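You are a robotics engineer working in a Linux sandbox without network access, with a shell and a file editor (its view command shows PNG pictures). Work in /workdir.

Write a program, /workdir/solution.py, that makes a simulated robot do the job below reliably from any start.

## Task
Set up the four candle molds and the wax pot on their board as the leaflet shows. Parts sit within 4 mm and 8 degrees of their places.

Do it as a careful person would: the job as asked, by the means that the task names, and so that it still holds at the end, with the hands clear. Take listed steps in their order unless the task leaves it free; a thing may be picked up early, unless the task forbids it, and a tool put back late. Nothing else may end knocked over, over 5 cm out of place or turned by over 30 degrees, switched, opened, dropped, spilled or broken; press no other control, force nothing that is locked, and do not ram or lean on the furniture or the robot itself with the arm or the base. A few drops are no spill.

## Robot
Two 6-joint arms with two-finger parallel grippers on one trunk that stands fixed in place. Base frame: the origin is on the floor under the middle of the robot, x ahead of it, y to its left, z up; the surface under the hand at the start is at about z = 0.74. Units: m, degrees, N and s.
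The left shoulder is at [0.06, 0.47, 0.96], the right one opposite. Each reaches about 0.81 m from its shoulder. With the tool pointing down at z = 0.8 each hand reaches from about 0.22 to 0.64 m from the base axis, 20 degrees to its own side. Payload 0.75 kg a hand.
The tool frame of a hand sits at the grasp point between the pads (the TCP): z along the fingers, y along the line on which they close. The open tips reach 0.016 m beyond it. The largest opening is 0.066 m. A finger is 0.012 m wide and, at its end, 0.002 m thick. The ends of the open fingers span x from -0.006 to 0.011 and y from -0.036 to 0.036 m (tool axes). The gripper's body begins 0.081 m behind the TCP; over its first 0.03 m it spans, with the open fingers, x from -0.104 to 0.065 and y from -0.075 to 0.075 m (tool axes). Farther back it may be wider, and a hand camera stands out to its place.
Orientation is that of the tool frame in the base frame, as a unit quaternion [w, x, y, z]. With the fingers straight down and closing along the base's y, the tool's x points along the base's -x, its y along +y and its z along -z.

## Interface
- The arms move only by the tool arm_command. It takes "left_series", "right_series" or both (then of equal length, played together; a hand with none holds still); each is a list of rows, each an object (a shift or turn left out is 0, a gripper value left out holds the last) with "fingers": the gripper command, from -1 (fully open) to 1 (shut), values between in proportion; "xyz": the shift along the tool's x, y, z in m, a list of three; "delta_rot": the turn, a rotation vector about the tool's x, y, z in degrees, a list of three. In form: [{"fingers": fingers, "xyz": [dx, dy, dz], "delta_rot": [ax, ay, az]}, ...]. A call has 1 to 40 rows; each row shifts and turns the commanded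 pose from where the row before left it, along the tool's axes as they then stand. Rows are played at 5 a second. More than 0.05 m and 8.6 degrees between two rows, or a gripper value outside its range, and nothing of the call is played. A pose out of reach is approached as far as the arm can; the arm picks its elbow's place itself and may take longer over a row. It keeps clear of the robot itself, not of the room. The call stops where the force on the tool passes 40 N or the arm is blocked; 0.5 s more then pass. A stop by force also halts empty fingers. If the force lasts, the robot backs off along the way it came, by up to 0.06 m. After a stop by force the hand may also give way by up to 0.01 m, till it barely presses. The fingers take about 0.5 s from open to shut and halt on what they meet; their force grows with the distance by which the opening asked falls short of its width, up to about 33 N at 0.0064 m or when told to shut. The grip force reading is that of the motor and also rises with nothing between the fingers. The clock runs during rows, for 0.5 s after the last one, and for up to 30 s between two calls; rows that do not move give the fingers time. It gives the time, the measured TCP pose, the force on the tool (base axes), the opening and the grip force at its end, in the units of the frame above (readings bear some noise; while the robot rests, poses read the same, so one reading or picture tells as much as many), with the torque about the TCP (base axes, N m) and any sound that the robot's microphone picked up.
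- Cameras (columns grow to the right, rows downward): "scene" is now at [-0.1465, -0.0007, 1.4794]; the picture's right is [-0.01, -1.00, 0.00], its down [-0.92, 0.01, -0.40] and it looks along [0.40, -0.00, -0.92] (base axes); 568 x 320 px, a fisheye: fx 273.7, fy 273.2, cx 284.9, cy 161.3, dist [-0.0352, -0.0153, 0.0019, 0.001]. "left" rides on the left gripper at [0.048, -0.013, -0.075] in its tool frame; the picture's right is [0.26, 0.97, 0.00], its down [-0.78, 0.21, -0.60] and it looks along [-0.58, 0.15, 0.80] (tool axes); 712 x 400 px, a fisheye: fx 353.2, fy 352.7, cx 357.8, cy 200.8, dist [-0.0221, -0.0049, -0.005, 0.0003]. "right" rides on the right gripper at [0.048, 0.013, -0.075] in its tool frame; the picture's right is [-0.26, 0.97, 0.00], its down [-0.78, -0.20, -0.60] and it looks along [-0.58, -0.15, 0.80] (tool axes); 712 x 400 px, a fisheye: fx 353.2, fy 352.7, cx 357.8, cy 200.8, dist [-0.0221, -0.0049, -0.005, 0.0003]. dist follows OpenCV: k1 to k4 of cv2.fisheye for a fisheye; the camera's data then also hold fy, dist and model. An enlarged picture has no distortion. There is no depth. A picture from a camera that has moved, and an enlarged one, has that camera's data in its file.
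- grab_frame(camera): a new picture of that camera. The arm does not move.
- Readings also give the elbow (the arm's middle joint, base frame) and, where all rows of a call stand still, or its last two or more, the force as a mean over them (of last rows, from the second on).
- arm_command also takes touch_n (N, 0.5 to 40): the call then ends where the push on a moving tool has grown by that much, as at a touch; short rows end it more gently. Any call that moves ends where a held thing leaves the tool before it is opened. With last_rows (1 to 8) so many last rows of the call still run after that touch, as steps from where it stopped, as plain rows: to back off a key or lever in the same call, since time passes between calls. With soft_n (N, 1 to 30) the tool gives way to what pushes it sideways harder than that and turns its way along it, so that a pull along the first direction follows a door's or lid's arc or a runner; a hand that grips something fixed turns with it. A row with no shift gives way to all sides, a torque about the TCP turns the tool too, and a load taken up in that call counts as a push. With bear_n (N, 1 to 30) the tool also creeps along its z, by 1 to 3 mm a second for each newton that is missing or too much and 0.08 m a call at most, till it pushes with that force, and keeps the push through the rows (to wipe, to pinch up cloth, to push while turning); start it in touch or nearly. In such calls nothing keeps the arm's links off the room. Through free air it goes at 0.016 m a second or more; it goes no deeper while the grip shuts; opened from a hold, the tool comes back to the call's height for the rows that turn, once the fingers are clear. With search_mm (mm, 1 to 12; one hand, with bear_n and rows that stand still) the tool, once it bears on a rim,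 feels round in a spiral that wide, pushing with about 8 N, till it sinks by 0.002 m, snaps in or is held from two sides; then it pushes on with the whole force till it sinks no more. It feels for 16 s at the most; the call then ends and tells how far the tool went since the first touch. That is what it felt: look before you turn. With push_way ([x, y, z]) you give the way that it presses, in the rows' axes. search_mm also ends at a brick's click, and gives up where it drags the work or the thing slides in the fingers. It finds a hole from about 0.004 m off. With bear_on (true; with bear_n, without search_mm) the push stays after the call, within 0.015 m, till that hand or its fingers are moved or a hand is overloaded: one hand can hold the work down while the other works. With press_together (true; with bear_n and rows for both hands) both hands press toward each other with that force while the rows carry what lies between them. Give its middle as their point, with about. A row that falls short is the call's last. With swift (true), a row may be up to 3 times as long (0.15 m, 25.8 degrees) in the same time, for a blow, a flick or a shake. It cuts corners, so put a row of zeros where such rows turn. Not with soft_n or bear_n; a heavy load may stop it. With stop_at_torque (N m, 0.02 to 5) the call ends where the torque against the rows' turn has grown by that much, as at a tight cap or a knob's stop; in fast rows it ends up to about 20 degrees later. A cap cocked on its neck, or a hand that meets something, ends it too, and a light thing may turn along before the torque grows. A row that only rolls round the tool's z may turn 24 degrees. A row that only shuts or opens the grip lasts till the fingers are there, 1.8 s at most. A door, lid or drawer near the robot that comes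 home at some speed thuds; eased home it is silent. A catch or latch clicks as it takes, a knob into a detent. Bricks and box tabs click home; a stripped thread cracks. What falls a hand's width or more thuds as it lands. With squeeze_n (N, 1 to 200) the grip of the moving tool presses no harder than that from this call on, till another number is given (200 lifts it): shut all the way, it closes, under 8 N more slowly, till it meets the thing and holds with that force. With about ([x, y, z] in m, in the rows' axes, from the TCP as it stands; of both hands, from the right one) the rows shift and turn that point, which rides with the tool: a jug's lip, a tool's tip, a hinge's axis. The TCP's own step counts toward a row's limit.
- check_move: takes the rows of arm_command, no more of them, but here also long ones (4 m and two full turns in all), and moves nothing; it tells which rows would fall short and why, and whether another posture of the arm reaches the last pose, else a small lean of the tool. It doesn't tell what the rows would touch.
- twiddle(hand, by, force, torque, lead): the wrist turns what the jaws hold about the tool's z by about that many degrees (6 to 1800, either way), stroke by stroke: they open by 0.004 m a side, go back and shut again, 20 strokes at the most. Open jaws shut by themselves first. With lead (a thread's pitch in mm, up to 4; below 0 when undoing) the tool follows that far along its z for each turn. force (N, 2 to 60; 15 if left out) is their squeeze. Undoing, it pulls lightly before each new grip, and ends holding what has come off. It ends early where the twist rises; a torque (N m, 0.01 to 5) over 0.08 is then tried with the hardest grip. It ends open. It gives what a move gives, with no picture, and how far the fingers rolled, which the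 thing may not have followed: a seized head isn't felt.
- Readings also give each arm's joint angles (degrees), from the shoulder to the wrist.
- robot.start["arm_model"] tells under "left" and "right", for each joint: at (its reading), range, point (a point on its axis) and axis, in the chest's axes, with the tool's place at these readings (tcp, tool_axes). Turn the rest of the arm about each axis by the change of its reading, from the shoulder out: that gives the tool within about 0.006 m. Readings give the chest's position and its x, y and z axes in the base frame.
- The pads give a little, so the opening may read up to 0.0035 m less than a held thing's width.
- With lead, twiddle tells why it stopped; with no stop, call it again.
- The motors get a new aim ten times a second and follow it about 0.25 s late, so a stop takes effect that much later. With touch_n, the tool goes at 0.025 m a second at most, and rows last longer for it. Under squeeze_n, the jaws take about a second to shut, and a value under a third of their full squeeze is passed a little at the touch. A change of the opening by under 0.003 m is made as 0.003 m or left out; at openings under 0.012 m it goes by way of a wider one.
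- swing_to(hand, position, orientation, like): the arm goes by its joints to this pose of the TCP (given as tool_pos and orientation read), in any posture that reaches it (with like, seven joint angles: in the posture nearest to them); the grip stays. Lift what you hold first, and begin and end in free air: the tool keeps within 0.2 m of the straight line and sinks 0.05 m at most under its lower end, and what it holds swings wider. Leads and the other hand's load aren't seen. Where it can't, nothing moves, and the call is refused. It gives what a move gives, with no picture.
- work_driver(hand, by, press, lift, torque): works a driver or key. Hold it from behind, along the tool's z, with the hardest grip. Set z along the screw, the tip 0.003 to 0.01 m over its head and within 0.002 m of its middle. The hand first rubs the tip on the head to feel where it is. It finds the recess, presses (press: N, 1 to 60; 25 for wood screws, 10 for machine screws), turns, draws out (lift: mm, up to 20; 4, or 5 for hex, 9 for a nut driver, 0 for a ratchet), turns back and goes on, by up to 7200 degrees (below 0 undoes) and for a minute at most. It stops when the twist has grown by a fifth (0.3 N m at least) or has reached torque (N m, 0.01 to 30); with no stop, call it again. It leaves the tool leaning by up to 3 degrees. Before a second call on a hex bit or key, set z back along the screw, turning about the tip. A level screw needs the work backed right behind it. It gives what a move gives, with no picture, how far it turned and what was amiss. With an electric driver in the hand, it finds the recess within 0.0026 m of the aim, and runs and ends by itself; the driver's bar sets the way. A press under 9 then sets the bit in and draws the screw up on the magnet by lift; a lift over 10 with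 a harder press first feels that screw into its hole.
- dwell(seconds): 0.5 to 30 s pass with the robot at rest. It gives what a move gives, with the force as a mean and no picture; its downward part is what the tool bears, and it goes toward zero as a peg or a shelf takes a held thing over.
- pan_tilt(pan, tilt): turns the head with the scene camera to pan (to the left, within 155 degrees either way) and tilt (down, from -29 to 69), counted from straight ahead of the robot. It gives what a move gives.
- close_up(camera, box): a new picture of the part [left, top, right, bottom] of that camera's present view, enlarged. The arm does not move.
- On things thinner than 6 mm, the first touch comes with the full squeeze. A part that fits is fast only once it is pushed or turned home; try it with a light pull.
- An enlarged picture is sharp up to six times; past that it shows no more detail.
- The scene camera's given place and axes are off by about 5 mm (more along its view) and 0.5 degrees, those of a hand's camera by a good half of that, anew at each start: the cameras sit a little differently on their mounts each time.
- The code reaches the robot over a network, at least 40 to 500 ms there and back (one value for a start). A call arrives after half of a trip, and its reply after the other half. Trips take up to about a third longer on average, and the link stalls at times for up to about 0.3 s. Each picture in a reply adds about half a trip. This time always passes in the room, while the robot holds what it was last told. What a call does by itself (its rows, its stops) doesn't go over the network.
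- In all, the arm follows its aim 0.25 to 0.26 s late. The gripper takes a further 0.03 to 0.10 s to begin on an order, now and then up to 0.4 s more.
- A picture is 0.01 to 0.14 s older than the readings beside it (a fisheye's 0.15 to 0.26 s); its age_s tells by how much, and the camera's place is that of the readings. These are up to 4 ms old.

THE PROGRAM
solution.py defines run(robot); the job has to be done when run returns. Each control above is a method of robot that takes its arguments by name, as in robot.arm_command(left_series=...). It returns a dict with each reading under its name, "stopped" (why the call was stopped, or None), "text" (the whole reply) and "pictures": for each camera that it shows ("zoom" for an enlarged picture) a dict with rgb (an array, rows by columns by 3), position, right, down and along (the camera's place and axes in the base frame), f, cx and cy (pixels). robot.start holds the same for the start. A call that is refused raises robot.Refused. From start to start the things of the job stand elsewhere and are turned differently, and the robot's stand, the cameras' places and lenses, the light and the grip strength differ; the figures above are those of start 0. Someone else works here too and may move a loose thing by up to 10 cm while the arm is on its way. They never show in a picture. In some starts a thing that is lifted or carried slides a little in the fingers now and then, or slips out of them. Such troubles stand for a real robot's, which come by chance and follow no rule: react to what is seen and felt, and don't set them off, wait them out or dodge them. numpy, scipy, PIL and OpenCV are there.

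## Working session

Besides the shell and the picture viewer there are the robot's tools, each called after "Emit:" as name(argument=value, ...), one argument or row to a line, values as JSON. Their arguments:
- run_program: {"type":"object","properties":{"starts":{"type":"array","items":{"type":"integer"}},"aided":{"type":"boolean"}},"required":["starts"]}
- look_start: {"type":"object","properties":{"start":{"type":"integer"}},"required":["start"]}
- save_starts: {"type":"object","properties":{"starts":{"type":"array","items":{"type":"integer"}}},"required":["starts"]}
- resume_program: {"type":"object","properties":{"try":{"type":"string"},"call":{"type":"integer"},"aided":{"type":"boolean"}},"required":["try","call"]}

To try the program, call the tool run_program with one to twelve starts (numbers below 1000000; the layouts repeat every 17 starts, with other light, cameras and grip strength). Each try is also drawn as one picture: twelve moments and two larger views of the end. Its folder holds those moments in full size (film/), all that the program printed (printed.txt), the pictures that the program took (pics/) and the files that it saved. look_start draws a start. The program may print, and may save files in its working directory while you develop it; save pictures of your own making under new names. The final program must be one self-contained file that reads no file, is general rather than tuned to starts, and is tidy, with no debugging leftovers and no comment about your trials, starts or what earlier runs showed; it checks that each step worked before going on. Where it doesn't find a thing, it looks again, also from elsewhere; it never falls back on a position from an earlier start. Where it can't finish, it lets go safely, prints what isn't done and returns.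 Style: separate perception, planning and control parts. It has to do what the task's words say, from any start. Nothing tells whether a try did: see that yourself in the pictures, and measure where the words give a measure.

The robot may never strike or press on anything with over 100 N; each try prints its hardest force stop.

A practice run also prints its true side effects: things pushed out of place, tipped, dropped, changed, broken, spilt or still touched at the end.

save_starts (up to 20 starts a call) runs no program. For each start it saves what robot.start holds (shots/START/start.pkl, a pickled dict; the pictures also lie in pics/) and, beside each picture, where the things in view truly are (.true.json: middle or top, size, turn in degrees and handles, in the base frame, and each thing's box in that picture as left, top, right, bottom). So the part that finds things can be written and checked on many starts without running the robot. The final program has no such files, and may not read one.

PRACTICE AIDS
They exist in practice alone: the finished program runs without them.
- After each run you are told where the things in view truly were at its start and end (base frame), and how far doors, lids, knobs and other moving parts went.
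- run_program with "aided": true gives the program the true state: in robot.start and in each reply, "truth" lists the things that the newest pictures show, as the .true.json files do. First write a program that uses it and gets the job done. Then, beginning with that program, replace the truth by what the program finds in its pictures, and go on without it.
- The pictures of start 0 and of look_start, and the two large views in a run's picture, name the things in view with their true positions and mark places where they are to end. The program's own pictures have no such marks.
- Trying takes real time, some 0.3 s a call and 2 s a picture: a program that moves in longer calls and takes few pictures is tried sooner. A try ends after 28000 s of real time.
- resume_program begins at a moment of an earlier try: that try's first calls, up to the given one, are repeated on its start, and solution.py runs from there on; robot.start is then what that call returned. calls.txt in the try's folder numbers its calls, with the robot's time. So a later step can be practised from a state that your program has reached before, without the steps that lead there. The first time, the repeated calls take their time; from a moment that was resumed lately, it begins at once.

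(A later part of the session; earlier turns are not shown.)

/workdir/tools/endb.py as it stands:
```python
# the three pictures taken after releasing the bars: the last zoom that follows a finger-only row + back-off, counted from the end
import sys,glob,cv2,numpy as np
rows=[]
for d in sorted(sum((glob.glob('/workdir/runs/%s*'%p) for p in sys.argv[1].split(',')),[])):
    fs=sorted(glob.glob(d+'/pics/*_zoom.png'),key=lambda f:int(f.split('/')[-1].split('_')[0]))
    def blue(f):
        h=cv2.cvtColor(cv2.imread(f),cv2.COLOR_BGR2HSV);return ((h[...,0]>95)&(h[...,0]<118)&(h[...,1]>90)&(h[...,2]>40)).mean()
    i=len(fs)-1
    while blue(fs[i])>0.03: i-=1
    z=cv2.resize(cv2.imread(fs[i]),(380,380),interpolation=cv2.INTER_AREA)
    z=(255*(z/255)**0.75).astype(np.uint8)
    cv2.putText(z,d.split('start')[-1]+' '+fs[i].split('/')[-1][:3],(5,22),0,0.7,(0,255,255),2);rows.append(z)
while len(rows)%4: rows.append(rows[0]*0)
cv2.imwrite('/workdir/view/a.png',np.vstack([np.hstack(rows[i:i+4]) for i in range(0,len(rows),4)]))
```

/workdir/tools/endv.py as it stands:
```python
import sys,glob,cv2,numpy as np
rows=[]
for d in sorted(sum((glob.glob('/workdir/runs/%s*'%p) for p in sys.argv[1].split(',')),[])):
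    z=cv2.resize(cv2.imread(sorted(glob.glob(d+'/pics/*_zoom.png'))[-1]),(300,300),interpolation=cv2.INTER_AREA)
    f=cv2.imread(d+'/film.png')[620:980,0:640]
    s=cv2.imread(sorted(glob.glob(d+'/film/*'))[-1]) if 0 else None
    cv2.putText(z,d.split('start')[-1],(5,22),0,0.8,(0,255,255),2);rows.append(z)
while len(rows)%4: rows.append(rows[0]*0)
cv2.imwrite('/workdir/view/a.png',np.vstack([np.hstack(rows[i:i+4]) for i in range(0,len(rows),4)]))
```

View /workdir/view/a.png

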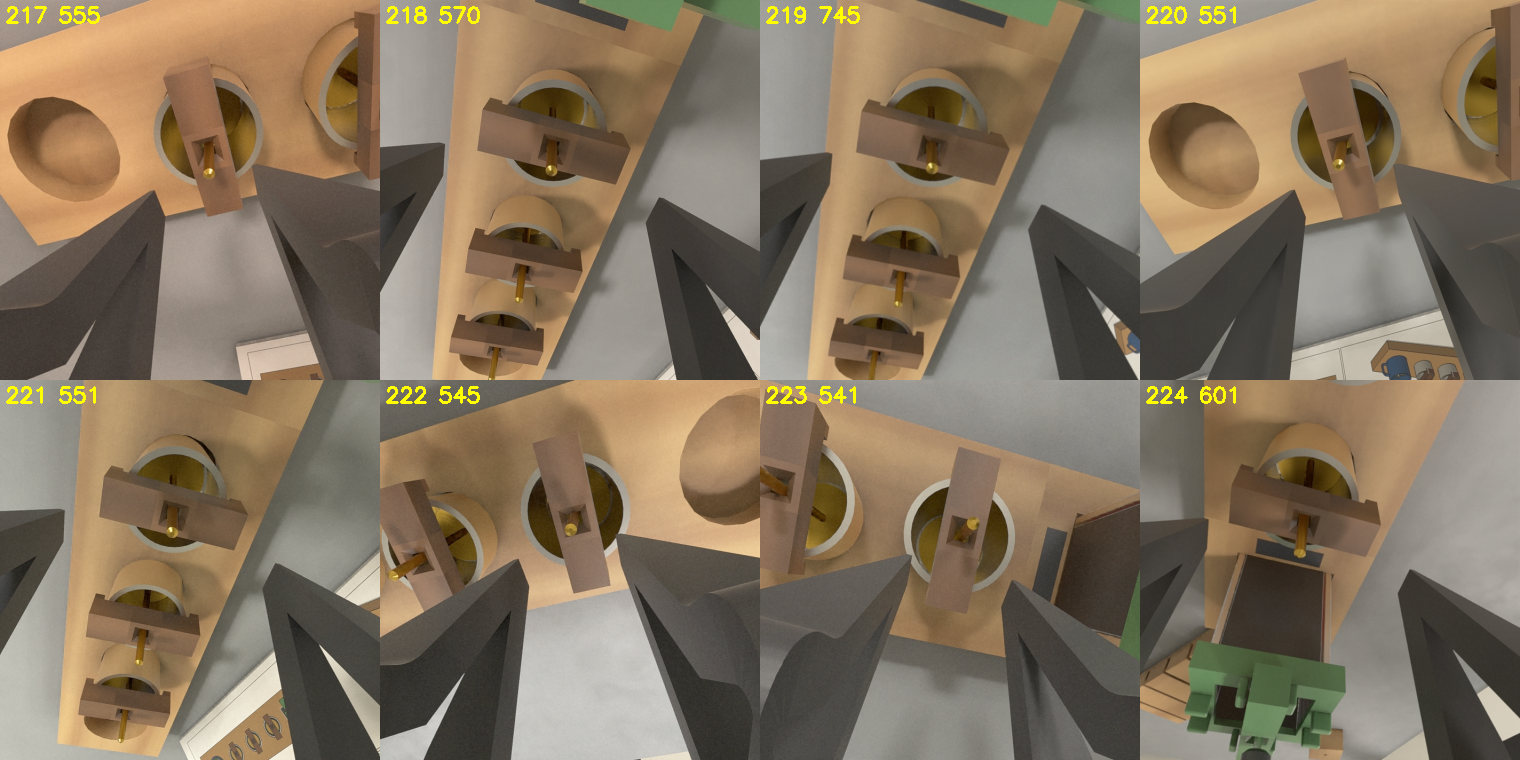

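Emit:
run_program(
  starts=[225,226,227,228,229,230,231,232],
)

```text
start 225: the program ran to its end; ended at 3611 s after 1337 calls; force stops 0; side effects: mould pot on the floor; picture: runs/051_start225/film.png
truly, at the start (base frame, m): mold board middle [0.604, -0.043, 0.757], turned 81.0 degrees; floor seal middle [0.458, -0.079, 0.748], turned -9.0 degrees; side panel middle [0.571, 0.384, 0.794], turned 4.0 degrees; side panel middle [0.574, 0.342, 0.794], turned 4.0 degrees; side panel middle [0.577, 0.3, 0.794], turned 4.0 degrees; side panel middle [0.58, 0.258, 0.794], turned 4.0 degrees; clamp collar middle [0.456, 0.149, 0.752], turned -99.0 degrees; long bridge middle [0.468, 0.347, 0.749], turned -150.0 degrees; long wick pin middle [0.397, 0.425, 0.801], turned -113.0 degrees; votive mold middle [0.542, -0.42, 0.765], turned 162.0 degrees; short wick pin middle [0.378, 0.163, 0.78], turned 24.0 degrees; wick bar middle [0.48, -0.364, 0.749], turned -103.0 degrees; votive mold middle [0.44, -0.215, 0.765], turned -64.0 degrees; short wick pin middle [0.478, 0.038, 0.78], turned -163.0 degrees; wick bar middle [0.407, -0.142, 0.749], turned 2.0 degrees; votive mold middle [0.517, -0.513, 0.765], turned 55.0 degrees
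truly, at the end (base frame, m): mold board middle [0.59, -0.05, 0.757], turned 79.0 degrees; floor seal middle [0.56, -0.198, 0.776], turned -101.0 degrees; side panel middle [0.534, -0.192, 0.798], turned -101.0 degrees; side panel middle [0.567, -0.17, 0.798], turned -11.0 degrees; side panel middle [0.588, -0.202, 0.798], turned -101.0 degrees; side panel middle [0.555, -0.224, 0.798], turned 169.0 degrees; clamp collar middle [0.56, -0.197, 0.85], turned 169.0 degrees; long bridge middle [0.561, -0.198, 0.857], turned 79.0 degrees; long wick pin middle [0.561, -0.197, 0.831], turned 40.0 degrees; votive mold middle [0.591, -0.043, 0.773], turned 92.0 degrees; short wick pin middle [0.606, 0.022, 0.792], turned -152.0 degrees; wick bar middle [0.578, -0.11, 0.803], turned -11.0 degrees; votive mold middle [0.605, 0.023, 0.773], turned -119.0 degrees; wick bar middle [0.605, 0.023, 0.803], turned -11.0 degrees; votive mold middle [0.578, -0.11, 0.773], turned -105.0 degrees; short wick pin middle [0.59, -0.043, 0.792], turned 91.0 degrees
Placed a floor seal.
Placed a wide panel.
Setback: the left arm doesn't reach there.
Setback: the wide panel doesn't go in.
Setback: the wide panel doesn't go in.
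Setback: the wide panel has slid far in the fingers.
Placed a wide panel.
Placed a narrow panel.
Placed a narrow panel.
Placed a collar.
Placed a bridge.
Placed a long wick pin.
Placed a votive mold.
Placed a votive mold.
Placed a votive mold.
Placed a short wick pin.
Placed a short wick pin.
Placed a short wick pin.
Placed a wick bar.
Placed a wick bar.
Placed a wick bar.
Setback: stopped in row 10 (right hand): the held thing left the tool; the commanded pose is now the measured one.
Setback: no wax pot is to be seen that a hand can bring to its place.
Setback: no wax pot is to be seen that a hand can bring to its place.
Setback: no wax pot is to be seen that a hand can bring to its place.
Setback: no wax pot is to be seen that a hand can bring to its place.
Setback: no wax pot is to be seen that a hand can bring to its place.
Setback: no wax pot is to be seen that a hand can bring to its place.
Setback: no wax pot is to be seen that a hand can bring to its place.
Setback: no wax pot is to be seen that a hand can bring to its place.
Setback: no wax pot is to be seen that a hand can bring to its place.
Setback: no wax pot is to be seen that a hand can bring to its place.
Setback: no wax pot is to be seen that a hand can bring to its place.
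Giving up: too many setbacks.
Not in place: 1 x wax pot

start 226: the program ran to its end; ended at 1097 s after 544 calls; force stops 0; side effects: none; picture: runs/051_start226/film.png
truly, at the start (base frame, m): mold board middle [0.431, 0.0, 0.757], turned -91.0 degrees; floor seal middle [0.571, 0.205, 0.748], turned -72.0 degrees; side panel middle [0.451, 0.411, 0.794], turned -4.0 degrees; side panel middle [0.449, 0.369, 0.794], turned -4.0 degrees; side panel middle [0.446, 0.327, 0.794], turned -4.0 degrees; side panel middle [0.444, 0.285, 0.794], turned -4.0 degrees; clamp collar middle [0.317, 0.287, 0.752], turned -100.0 degrees; long bridge middle [0.305, 0.121, 0.749], turned -123.0 degrees; long wick pin middle [0.352, 0.393, 0.801], turned -89.0 degrees; votive mold middle [0.27, -0.285, 0.765], turned 8.0 degrees; short wick pin middle [0.328, -0.112, 0.78], turned 5.0 degrees; wick bar middle [0.279, -0.18, 0.749], turned 115.0 degrees; votive mold middle [0.532, -0.125, 0.765], turned -46.0 degrees; short wick pin middle [0.556, 0.023, 0.78], turned 165.0 degrees; wick bar middle [0.508, -0.401, 0.749], turned 70.0 degrees; votive mold middle [0.494, -0.496, 0.765], turned 72.0 degrees
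truly, at the end (base frame, m): mold board middle [0.431, 0.0, 0.757], turned -91.0 degrees; floor seal middle [0.434, 0.15, 0.776], turned 179.0 degrees; side panel middle [0.406, 0.15, 0.798], turned -91.0 degrees; side panel middle [0.435, 0.177, 0.798], turned -1.0 degrees; side panel middle [0.461, 0.149, 0.798], turned -91.0 degrees; side panel middle [0.433, 0.123, 0.798], turned -1.0 degrees; clamp collar middle [0.434, 0.15, 0.85], turned -91.0 degrees; long bridge middle [0.434, 0.15, 0.857], turned -91.0 degrees; long wick pin middle [0.434, 0.15, 0.831], turned -105.0 degrees; votive mold middle [0.431, -0.007, 0.773], turned 126.0 degrees; short wick pin middle [0.431, -0.006, 0.792], turned 50.0 degrees; wick bar middle [0.432, 0.062, 0.803], turned -1.0 degrees; votive mold middle [0.432, 0.062, 0.773], turned -3.0 degrees; wick bar middle [0.43, -0.076, 0.803], turned -1.0 degrees; votive mold middle [0.43, -0.075, 0.773], turned 116.0 degrees; short wick pin middle [0.431, -0.075, 0.792], turned 167.0 degrees
Placed a floor seal.
Placed a wide panel.
Placed a wide panel.
Placed a narrow panel.
Placed a narrow panel.
Placed a collar.
Placed a bridge.
Placed a long wick pin.
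Placed a votive mold.
Placed a votive mold.
Placed a votive mold.
Placed a short wick pin.
Placed a short wick pin.
Placed a short wick pin.
Placed a wick bar.
Placed a wick bar.
Setback: the wick bar isn't where it was.
Placed a wick bar.
Placed a wax pot.
All parts are in place.

start 227: the program ran to its end; ended at 1616 s after 657 calls; force stops 0; side effects: none; picture: runs/051_start227/film.png
truly, at the start (base frame, m): mold board middle [0.54, 0.1, 0.757], turned -90.0 degrees; floor seal middle [0.378, 0.125, 0.748], turned -76.0 degrees; side panel middle [0.597, 0.51, 0.794], turned 3.0 degrees; side panel middle [0.599, 0.468, 0.794], turned 3.0 degrees; side panel middle [0.601, 0.426, 0.794], turned 3.0 degrees; side panel middle [0.604, 0.384, 0.794], turned 3.0 degrees; clamp collar middle [0.389, 0.431, 0.752], turned 90.0 degrees; long bridge middle [0.403, 0.585, 0.749], turned 25.0 degrees; long wick pin middle [0.479, 0.396, 0.801], turned -101.0 degrees; votive mold middle [0.653, -0.299, 0.765], turned 163.0 degrees; short wick pin middle [0.414, -0.064, 0.78], turned -65.0 degrees; wick bar middle [0.504, -0.174, 0.749], turned 46.0 degrees; votive mold middle [0.366, -0.195, 0.765], turned 169.0 degrees; short wick pin middle [0.653, 0.108, 0.78], turned 6.0 degrees; wick bar middle [0.592, -0.245, 0.749], turned -109.0 degrees; votive mold middle [0.518, -0.402, 0.765], turned -89.0 degrees
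truly, at the end (base frame, m): mold board middle [0.54, 0.1, 0.757], turned -90.0 degrees; floor seal middle [0.54, 0.25, 0.776], turned -90.0 degrees; side panel middle [0.513, 0.25, 0.798], turned -90.0 degrees; side panel middle [0.541, 0.277, 0.798], turned 0.0 degrees; side panel middle [0.568, 0.25, 0.798], turned -90.0 degrees; side panel middle [0.541, 0.223, 0.798], turned 0.0 degrees; clamp collar middle [0.54, 0.25, 0.85], turned 180.0 degrees; long bridge middle [0.54, 0.25, 0.857], turned -90.0 degrees; long wick pin middle [0.539, 0.249, 0.831], turned -105.0 degrees; votive mold middle [0.541, 0.094, 0.773], turned -151.0 degrees; short wick pin middle [0.54, 0.025, 0.792], turned -51.0 degrees; wick bar middle [0.541, 0.161, 0.803], turned 0.0 degrees; votive mold middle [0.541, 0.162, 0.773], turned -55.0 degrees; short wick pin middle [0.541, 0.094, 0.792], turned 36.0 degrees; wick bar middle [0.539, 0.025, 0.803], turned 180.0 degrees; votive mold middle [0.539, 0.025, 0.773], turned -134.0 degrees
Placed a floor seal.
Placed a wide panel.
Placed a wide panel.
Placed a narrow panel.
Placed a narrow panel.
Placed a collar.
Setback: the bridge doesn't sit in its place.
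Placed a bridge.
Placed a long wick pin.
Placed a votive mold.
Placed a votive mold.
Placed a votive mold.
Placed a short wick pin.
Placed a short wick pin.
Placed a short wick pin.
Setback: the wick bar isn't where it was.
Placed a wick bar.
Placed a wick bar.
Placed a wick bar.
Placed a wax pot.
All parts are in place.

start 228: the program ran to its end; ended at 1573 s after 715 calls; force stops 0; side effects: none; picture: runs/051_start228/film.png
truly, at the start (base frame, m): mold board middle [0.562, -0.08, 0.757], turned -89.0 degrees; floor seal middle [0.412, -0.005, 0.748], turned -81.0 degrees; side panel middle [0.517, 0.376, 0.794], turned -1.0 degrees; side panel middle [0.517, 0.334, 0.794], turned -1.0 degrees; side panel middle [0.516, 0.292, 0.794], turned -1.0 degrees; side panel middle [0.516, 0.25, 0.794], turned -1.0 degrees; clamp collar middle [0.435, 0.093, 0.752], turned -78.0 degrees; long bridge middle [0.437, 0.226, 0.749], turned 112.0 degrees; long wick pin middle [0.432, 0.344, 0.801], turned -102.0 degrees; votive mold middle [0.723, -0.442, 0.765], turned 161.0 degrees; short wick pin middle [0.608, 0.224, 0.78], turned 165.0 degrees; wick bar middle [0.463, -0.266, 0.749], turned 20.0 degrees; votive mold middle [0.584, -0.452, 0.765], turned 4.0 degrees; short wick pin middle [0.657, -0.272, 0.78], turned -23.0 degrees; wick bar middle [0.541, -0.35, 0.749], turned -151.0 degrees; votive mold middle [0.365, -0.245, 0.765], turned -165.0 degrees
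truly, at the end (base frame, m): mold board middle [0.563, -0.08, 0.757], turned -89.0 degrees; floor seal middle [0.561, 0.07, 0.776], turned -89.0 degrees; side panel middle [0.534, 0.07, 0.798], turned 91.0 degrees; side panel middle [0.588, 0.07, 0.798], turned 91.0 degrees; side panel middle [0.562, 0.042, 0.798], turned 1.0 degrees; clamp collar middle [0.561, 0.07, 0.85], turned -89.0 degrees; long bridge middle [0.561, 0.071, 0.857], turned -89.0 degrees; votive mold middle [0.563, -0.086, 0.773], turned -154.0 degrees; short wick pin middle [0.562, -0.019, 0.792], turned 76.0 degrees; wick bar middle [0.563, -0.018, 0.803], turned -180.0 degrees; votive mold middle [0.564, -0.154, 0.773], turned 93.0 degrees; short wick pin middle [0.563, -0.154, 0.792], turned -24.0 degrees; wick bar middle [0.564, -0.154, 0.803], turned -179.0 degrees; votive mold middle [0.562, -0.018, 0.773], turned -75.0 degrees; short wick pin middle [0.563, -0.086, 0.792], turned -76.0 degrees; wick bar middle [0.562, -0.087, 0.803], turned -180.0 degrees
Placed a floor seal.
Placed a wide panel.
Placed a wide panel.
Placed a narrow panel.
Placed a narrow panel.
Placed a collar.
Setback: the bridge doesn't sit in its place.
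Placed a bridge.
Placed a long wick pin.
Placed a votive mold.
Placed a votive mold.
Placed a votive mold.
Placed a short wick pin.
Placed a short wick pin.
Placed a short wick pin.
Placed a wick bar.
Placed a wick bar.
Placed a wick bar.
Placed a wax pot.
All parts are in place.

start 229: the program ran to its end; ended at 1091 s after 524 calls; force stops 0; side effects: none; picture: runs/051_start229/film.png
truly, at the start (base frame, m): mold board middle [0.49, 0.05, 0.757], turned -90.0 degrees; floor seal middle [0.347, 0.145, 0.748], turned -109.0 degrees; side panel middle [0.475, 0.457, 0.794], turned 23.0 degrees; side panel middle [0.491, 0.418, 0.794], turned 23.0 degrees; side panel middle [0.508, 0.379, 0.794], turned 23.0 degrees; side panel middle [0.524, 0.341, 0.794], turned 23.0 degrees; clamp collar middle [0.351, 0.249, 0.752], turned -127.0 degrees; long bridge middle [0.381, 0.355, 0.749], turned -109.0 degrees; long wick pin middle [0.377, 0.468, 0.801], turned -121.0 degrees; votive mold middle [0.411, -0.313, 0.765], turned -160.0 degrees; short wick pin middle [0.37, 0.016, 0.78], turned -51.0 degrees; wick bar middle [0.353, -0.176, 0.749], turned -4.0 degrees; votive mold middle [0.455, -0.402, 0.765], turned -123.0 degrees; short wick pin middle [0.599, 0.237, 0.78], turned -38.0 degrees; wick bar middle [0.442, -0.229, 0.749], turned -109.0 degrees; votive mold middle [0.509, -0.241, 0.765], turned 85.0 degrees
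truly, at the end (base frame, m): mold board middle [0.49, 0.05, 0.757], turned -90.0 degrees; floor seal middle [0.49, 0.2, 0.776], turned -90.0 degrees; side panel middle [0.463, 0.2, 0.798], turned -90.0 degrees; side panel middle [0.491, 0.228, 0.798], turned 0.0 degrees; side panel middle [0.517, 0.2, 0.798], turned -90.0 degrees; side panel middle [0.49, 0.173, 0.798], turned 0.0 degrees; clamp collar middle [0.49, 0.2, 0.85], turned -90.0 degrees; long bridge middle [0.489, 0.201, 0.857], turned -90.0 degrees; long wick pin middle [0.489, 0.201, 0.831], turned -165.0 degrees; votive mold middle [0.489, 0.044, 0.773], turned -41.0 degrees; short wick pin middle [0.49, 0.045, 0.792], turned -51.0 degrees; wick bar middle [0.491, 0.046, 0.803], turned 180.0 degrees; votive mold middle [0.489, -0.024, 0.773], turned 14.0 degrees; short wick pin middle [0.491, 0.111, 0.792], turned 7.0 degrees; wick bar middle [0.489, -0.024, 0.803], turned 0.0 degrees; votive mold middle [0.49, 0.112, 0.773], turned -155.0 degrees
Placed a floor seal.
Placed a wide panel.
Placed a wide panel.
Placed a narrow panel.
Placed a narrow panel.
Placed a collar.
Placed a bridge.
Placed a long wick pin.
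Placed a votive mold.
Placed a votive mold.
Placed a votive mold.
Placed a short wick pin.
Placed a short wick pin.
Placed a short wick pin.
Placed a wick bar.
Placed a wick bar.
Placed a wick bar.
Placed a wax pot.
All parts are in place.

start 230: the program ran to its end; ended at 1362 s after 583 calls; force stops 0; side effects: none; picture: runs/051_start230/film.png
truly, at the start (base frame, m): mold board middle [0.44, -0.05, 0.757], turned -90.0 degrees; floor seal middle [0.305, 0.043, 0.748], turned -55.0 degrees; side panel middle [0.476, 0.326, 0.794], turned 30.0 degrees; side panel middle [0.497, 0.29, 0.794], turned 30.0 degrees; side panel middle [0.518, 0.253, 0.794], turned 30.0 degrees; side panel middle [0.539, 0.217, 0.794], turned 30.0 degrees; clamp collar middle [0.331, 0.135, 0.752], turned -100.0 degrees; long bridge middle [0.318, 0.229, 0.749], turned 20.0 degrees; long wick pin middle [0.378, 0.318, 0.801], turned -73.0 degrees; votive mold middle [0.348, -0.125, 0.765], turned -177.0 degrees; short wick pin middle [0.55, 0.092, 0.78], turned 138.0 degrees; wick bar middle [0.419, -0.337, 0.749], turned 109.0 degrees; votive mold middle [0.515, -0.37, 0.765], turned 36.0 degrees; short wick pin middle [0.284, -0.194, 0.78], turned -27.0 degrees; wick bar middle [0.584, -0.254, 0.749], turned -24.0 degrees; votive mold middle [0.32, -0.306, 0.765], turned -81.0 degrees
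truly, at the end (base frame, m): mold board middle [0.44, -0.05, 0.757], turned -90.0 degrees; floor seal middle [0.44, 0.1, 0.776], turned 0.0 degrees; side panel middle [0.413, 0.1, 0.798], turned -90.0 degrees; side panel middle [0.44, 0.127, 0.798], turned -180.0 degrees; side panel middle [0.467, 0.1, 0.798], turned -90.0 degrees; side panel middle [0.44, 0.073, 0.798], turned 0.0 degrees; clamp collar middle [0.44, 0.1, 0.85], turned -90.0 degrees; long bridge middle [0.44, 0.1, 0.857], turned -90.0 degrees; long wick pin middle [0.44, 0.1, 0.831], turned -120.0 degrees; votive mold middle [0.441, 0.013, 0.773], turned -72.0 degrees; short wick pin middle [0.44, 0.013, 0.792], turned -174.0 degrees; wick bar middle [0.44, -0.056, 0.803], turned 180.0 degrees; votive mold middle [0.44, -0.123, 0.773], turned 53.0 degrees; short wick pin middle [0.439, -0.057, 0.792], turned 140.0 degrees; wick bar middle [0.441, 0.014, 0.803], turned 0.0 degrees; votive mold middle [0.439, -0.057, 0.773], turned 10.0 degrees
Placed a floor seal.
Placed a wide panel.
Placed a wide panel.
Placed a narrow panel.
Setback: stopped in row 7 (left hand): the held thing left the tool; the commanded pose is now the measured one.
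Placed a narrow panel.
Placed a collar.
Placed a bridge.
Placed a long wick pin.
Placed a votive mold.
Placed a votive mold.
Placed a votive mold.
Placed a short wick pin.
Placed a short wick pin.
Placed a short wick pin.
Placed a wick bar.
Placed a wick bar.
Placed a wick bar.
Placed a wax pot.
All parts are in place.

start 231: the program ran to its end; ended at 1250 s after 578 calls; force stops 0; side effects: none; picture: runs/051_start231/film.png
truly, at the start (base frame, m): mold board middle [0.445, 0.056, 0.757], turned -92.0 degrees; floor seal middle [0.315, 0.058, 0.748], turned -88.0 degrees; side panel middle [0.456, 0.464, 0.794], turned -20.0 degrees; side panel middle [0.441, 0.424, 0.794], turned -20.0 degrees; side panel middle [0.427, 0.385, 0.794], turned -20.0 degrees; side panel middle [0.412, 0.345, 0.794], turned -20.0 degrees; clamp collar middle [0.301, 0.246, 0.752], turned 171.0 degrees; long bridge middle [0.298, 0.344, 0.749], turned 178.0 degrees; long wick pin middle [0.289, 0.445, 0.801], turned -76.0 degrees; votive mold middle [0.443, -0.222, 0.765], turned 11.0 degrees; short wick pin middle [0.33, -0.027, 0.78], turned 97.0 degrees; wick bar middle [0.342, 0.152, 0.749], turned 60.0 degrees; votive mold middle [0.322, -0.258, 0.765], turned -22.0 degrees; short wick pin middle [0.564, -0.106, 0.78], turned -137.0 degrees; wick bar middle [0.558, -0.311, 0.749], turned 108.0 degrees; votive mold middle [0.444, -0.362, 0.765], turned -156.0 degrees
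truly, at the end (base frame, m): mold board middle [0.445, 0.056, 0.757], turned -92.0 degrees; floor seal middle [0.452, 0.206, 0.776], turned -92.0 degrees; side panel middle [0.479, 0.205, 0.798], turned -93.0 degrees; side panel middle [0.454, 0.233, 0.798], turned -2.0 degrees; side panel middle [0.424, 0.207, 0.798], turned -93.0 degrees; side panel middle [0.45, 0.179, 0.798], turned -2.0 degrees; clamp collar middle [0.452, 0.206, 0.85], turned -92.0 degrees; long bridge middle [0.452, 0.206, 0.857], turned -92.0 degrees; long wick pin middle [0.452, 0.206, 0.831], turned -123.0 degrees; votive mold middle [0.448, 0.118, 0.773], turned 114.0 degrees; short wick pin middle [0.448, 0.119, 0.792], turned 110.0 degrees; wick bar middle [0.447, 0.118, 0.803], turned 178.0 degrees; votive mold middle [0.444, 0.049, 0.773], turned 98.0 degrees; wick bar middle [0.443, -0.017, 0.803], turned -2.0 degrees; votive mold middle [0.443, -0.017, 0.773], turned -8.0 degrees; short wick pin middle [0.443, -0.017, 0.792], turned 140.0 degrees
Placed a floor seal.
Setback: stopped in row 6 (left hand): the held thing left the tool; the commanded pose is now the measured one.
Placed a wide panel.
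Placed a wide panel.
Placed a narrow panel.
Placed a narrow panel.
Placed a collar.
Placed a bridge.
Placed a long wick pin.
Placed a votive mold.
Placed a votive mold.
Placed a votive mold.
Placed a short wick pin.
Placed a short wick pin.
Placed a short wick pin.
Placed a wick bar.
Placed a wick bar.
Placed a wick bar.
Placed a wax pot.
All parts are in place.

start 232: the program ran to its end; ended at 2073 s after 819 calls; force stops 0; side effects: none; picture: runs/051_start232/film.png
truly, at the start (base frame, m): mold board middle [0.563, 0.012, 0.757], turned 107.0 degrees; floor seal middle [0.384, 0.04, 0.748], turned 12.0 degrees; side panel middle [0.459, 0.445, 0.794], turned 5.0 degrees; side panel middle [0.462, 0.403, 0.794], turned 5.0 degrees; side panel middle [0.465, 0.361, 0.794], turned 5.0 degrees; side panel middle [0.469, 0.319, 0.794], turned 5.0 degrees; clamp collar middle [0.388, 0.14, 0.752], turned -110.0 degrees; long bridge middle [0.344, 0.356, 0.749], turned 74.0 degrees; long wick pin middle [0.364, 0.44, 0.801], turned -80.0 degrees; votive mold middle [0.314, -0.125, 0.765], turned -14.0 degrees; short wick pin middle [0.305, -0.057, 0.78], turned -54.0 degrees; wick bar middle [0.516, -0.27, 0.749], turned -113.0 degrees; votive mold middle [0.538, -0.455, 0.765], turned -2.0 degrees; short wick pin middle [0.412, -0.116, 0.78], turned -70.0 degrees; wick bar middle [0.58, -0.403, 0.749], turned -7.0 degrees; votive mold middle [0.328, -0.435, 0.765], turned -14.0 degrees
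truly, at the end (base frame, m): mold board middle [0.563, 0.012, 0.757], turned 107.0 degrees; floor seal middle [0.607, -0.132, 0.776], turned -73.0 degrees; side panel middle [0.633, -0.124, 0.798], turned 107.0 degrees; side panel middle [0.599, -0.105, 0.798], turned 17.0 degrees; side panel middle [0.581, -0.139, 0.798], turned 107.0 degrees; side panel middle [0.615, -0.158, 0.798], turned -163.0 degrees; clamp collar middle [0.606, -0.131, 0.85], turned -163.0 degrees; long bridge middle [0.606, -0.131, 0.857], turned 107.0 degrees; long wick pin middle [0.607, -0.131, 0.831], turned -29.0 degrees; votive mold middle [0.542, 0.082, 0.773], turned 18.0 degrees; short wick pin middle [0.541, 0.082, 0.792], turned -37.0 degrees; wick bar middle [0.54, 0.083, 0.803], turned -163.0 degrees; votive mold middle [0.58, -0.049, 0.773], turned -119.0 degrees; short wick pin middle [0.56, 0.019, 0.792], turned -54.0 degrees; wick bar middle [0.581, -0.049, 0.803], turned 17.0 degrees; votive mold middle [0.56, 0.018, 0.773], turned -88.0 degrees
Placed a floor seal.
Placed a wide panel.
Placed a wide panel.
Placed a narrow panel.
Placed a narrow panel.
Placed a collar.
Placed a bridge.
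Placed a long wick pin.
Placed a votive mold.
Placed a votive mold.
Placed a votive mold.
Placed a short wick pin.
Placed a short wick pin.
Placed a short wick pin.
Placed a wick bar.
Placed a wick bar.
Placed a wick bar.
Placed a wax pot.
All parts are in place.
```

```bash
cd /workdir; cmp solution.py runs/051_start232/solution.py && cmp solution.py tools/final_2000.py && echo "solution.py is the tested file"; python3 tools/endv.py 051; cp view/a.png view/pots.png; sed -i 's/while blue(fs\[i\])>0.03: i-=1/while i>0 and blue(fs[i])>0.03: i-=1/' tools/endb.py; python3 tools/endb.py 051; cp view/a.png view/bars.png
```

```text
solution.py is the tested file
```

View /workdir/view/pots.png

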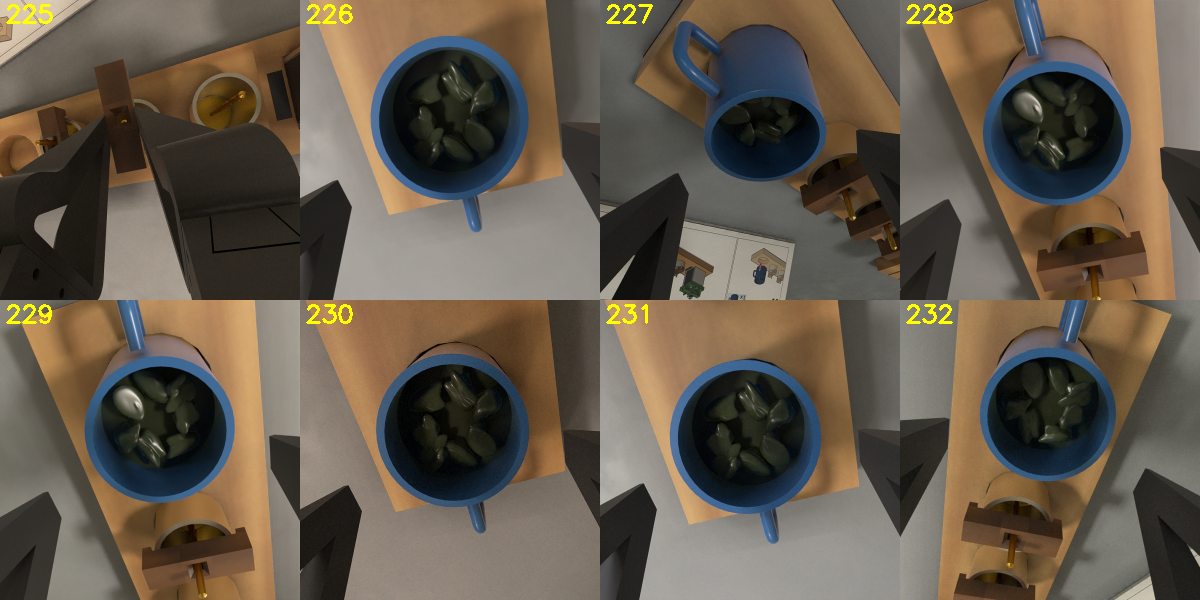

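View /workdir/view/bars.png

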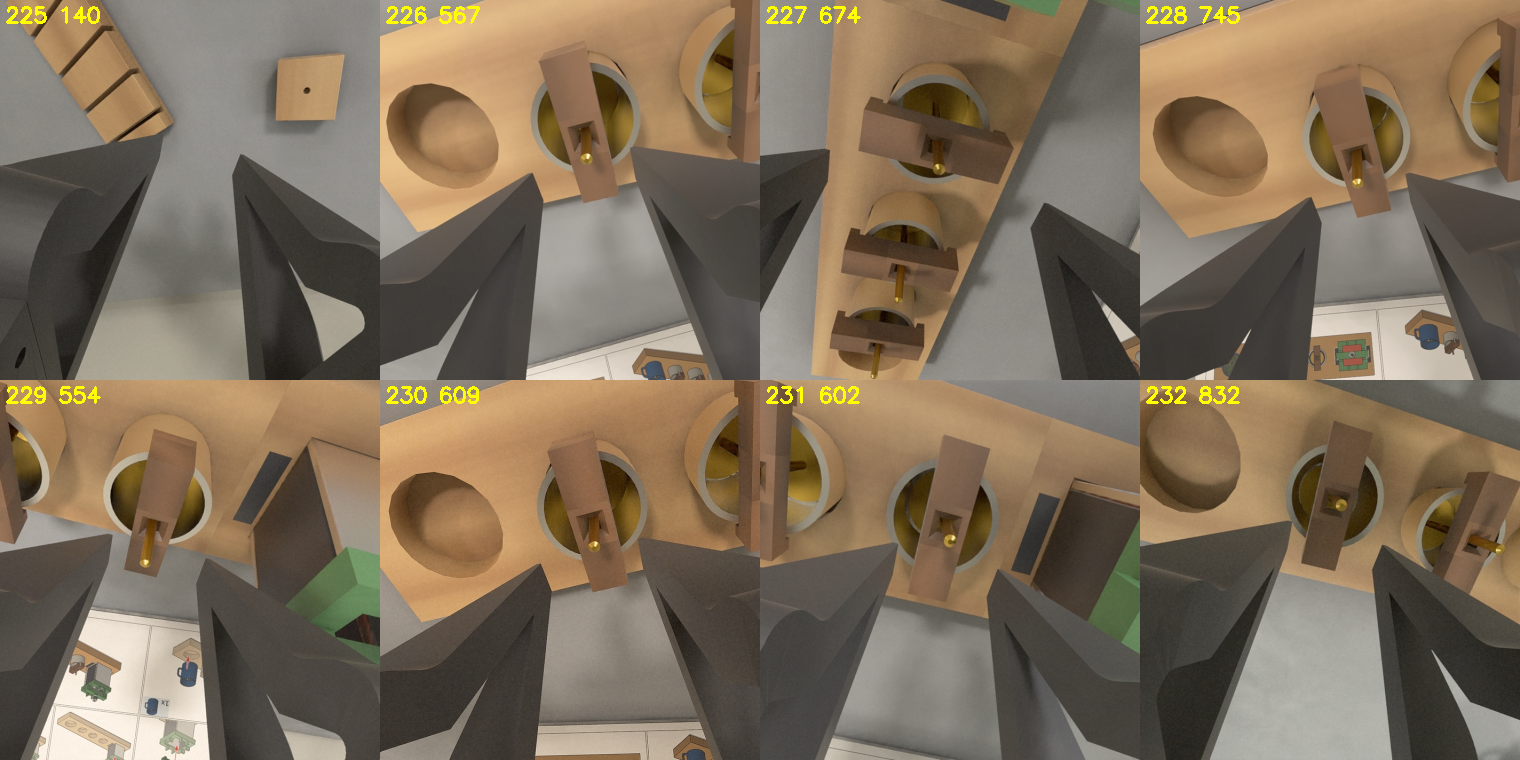

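View /workdir/runs/051_start225/film.png

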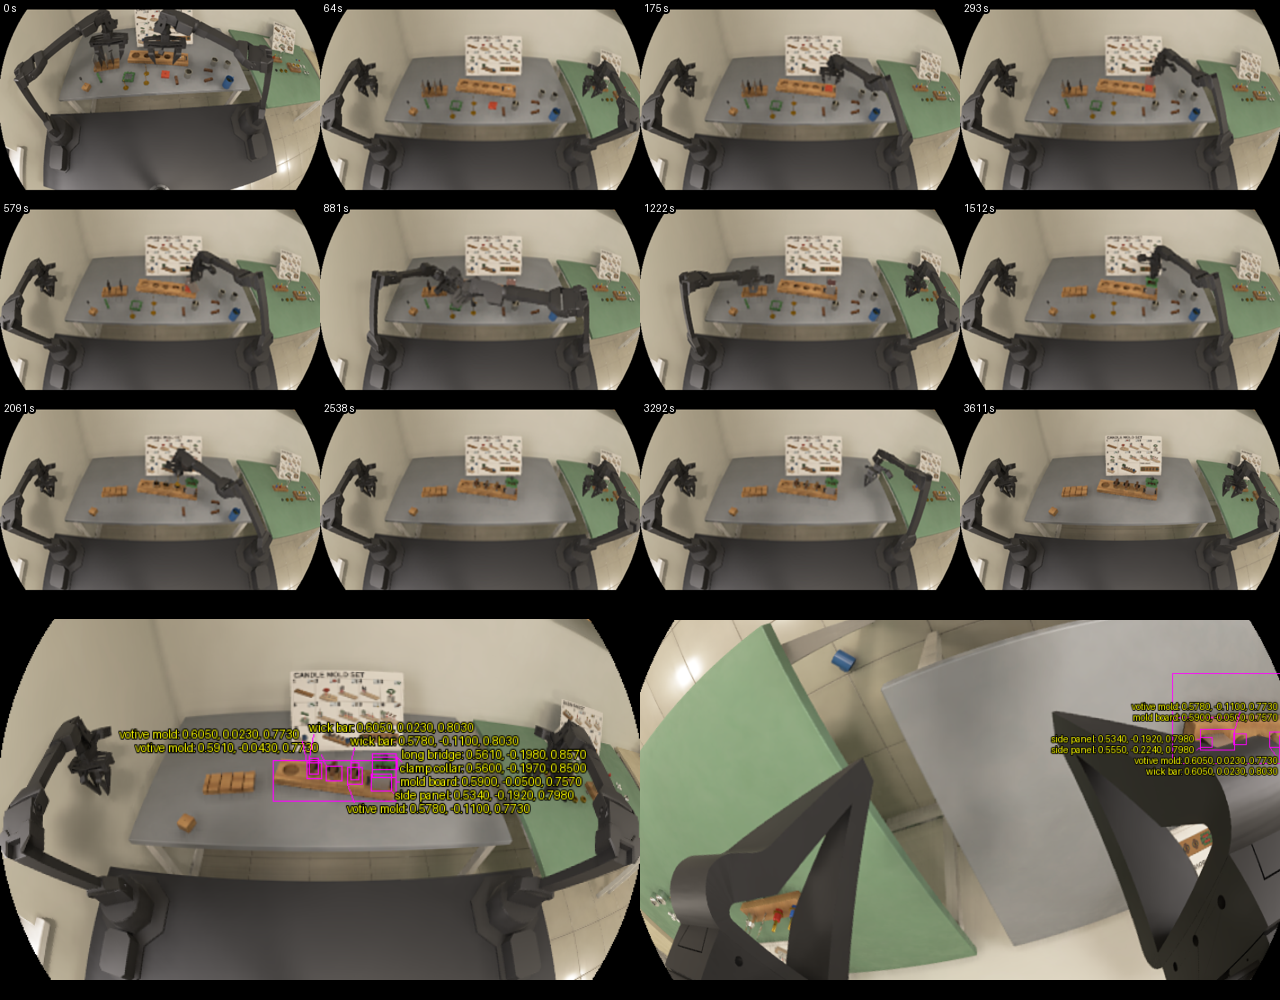

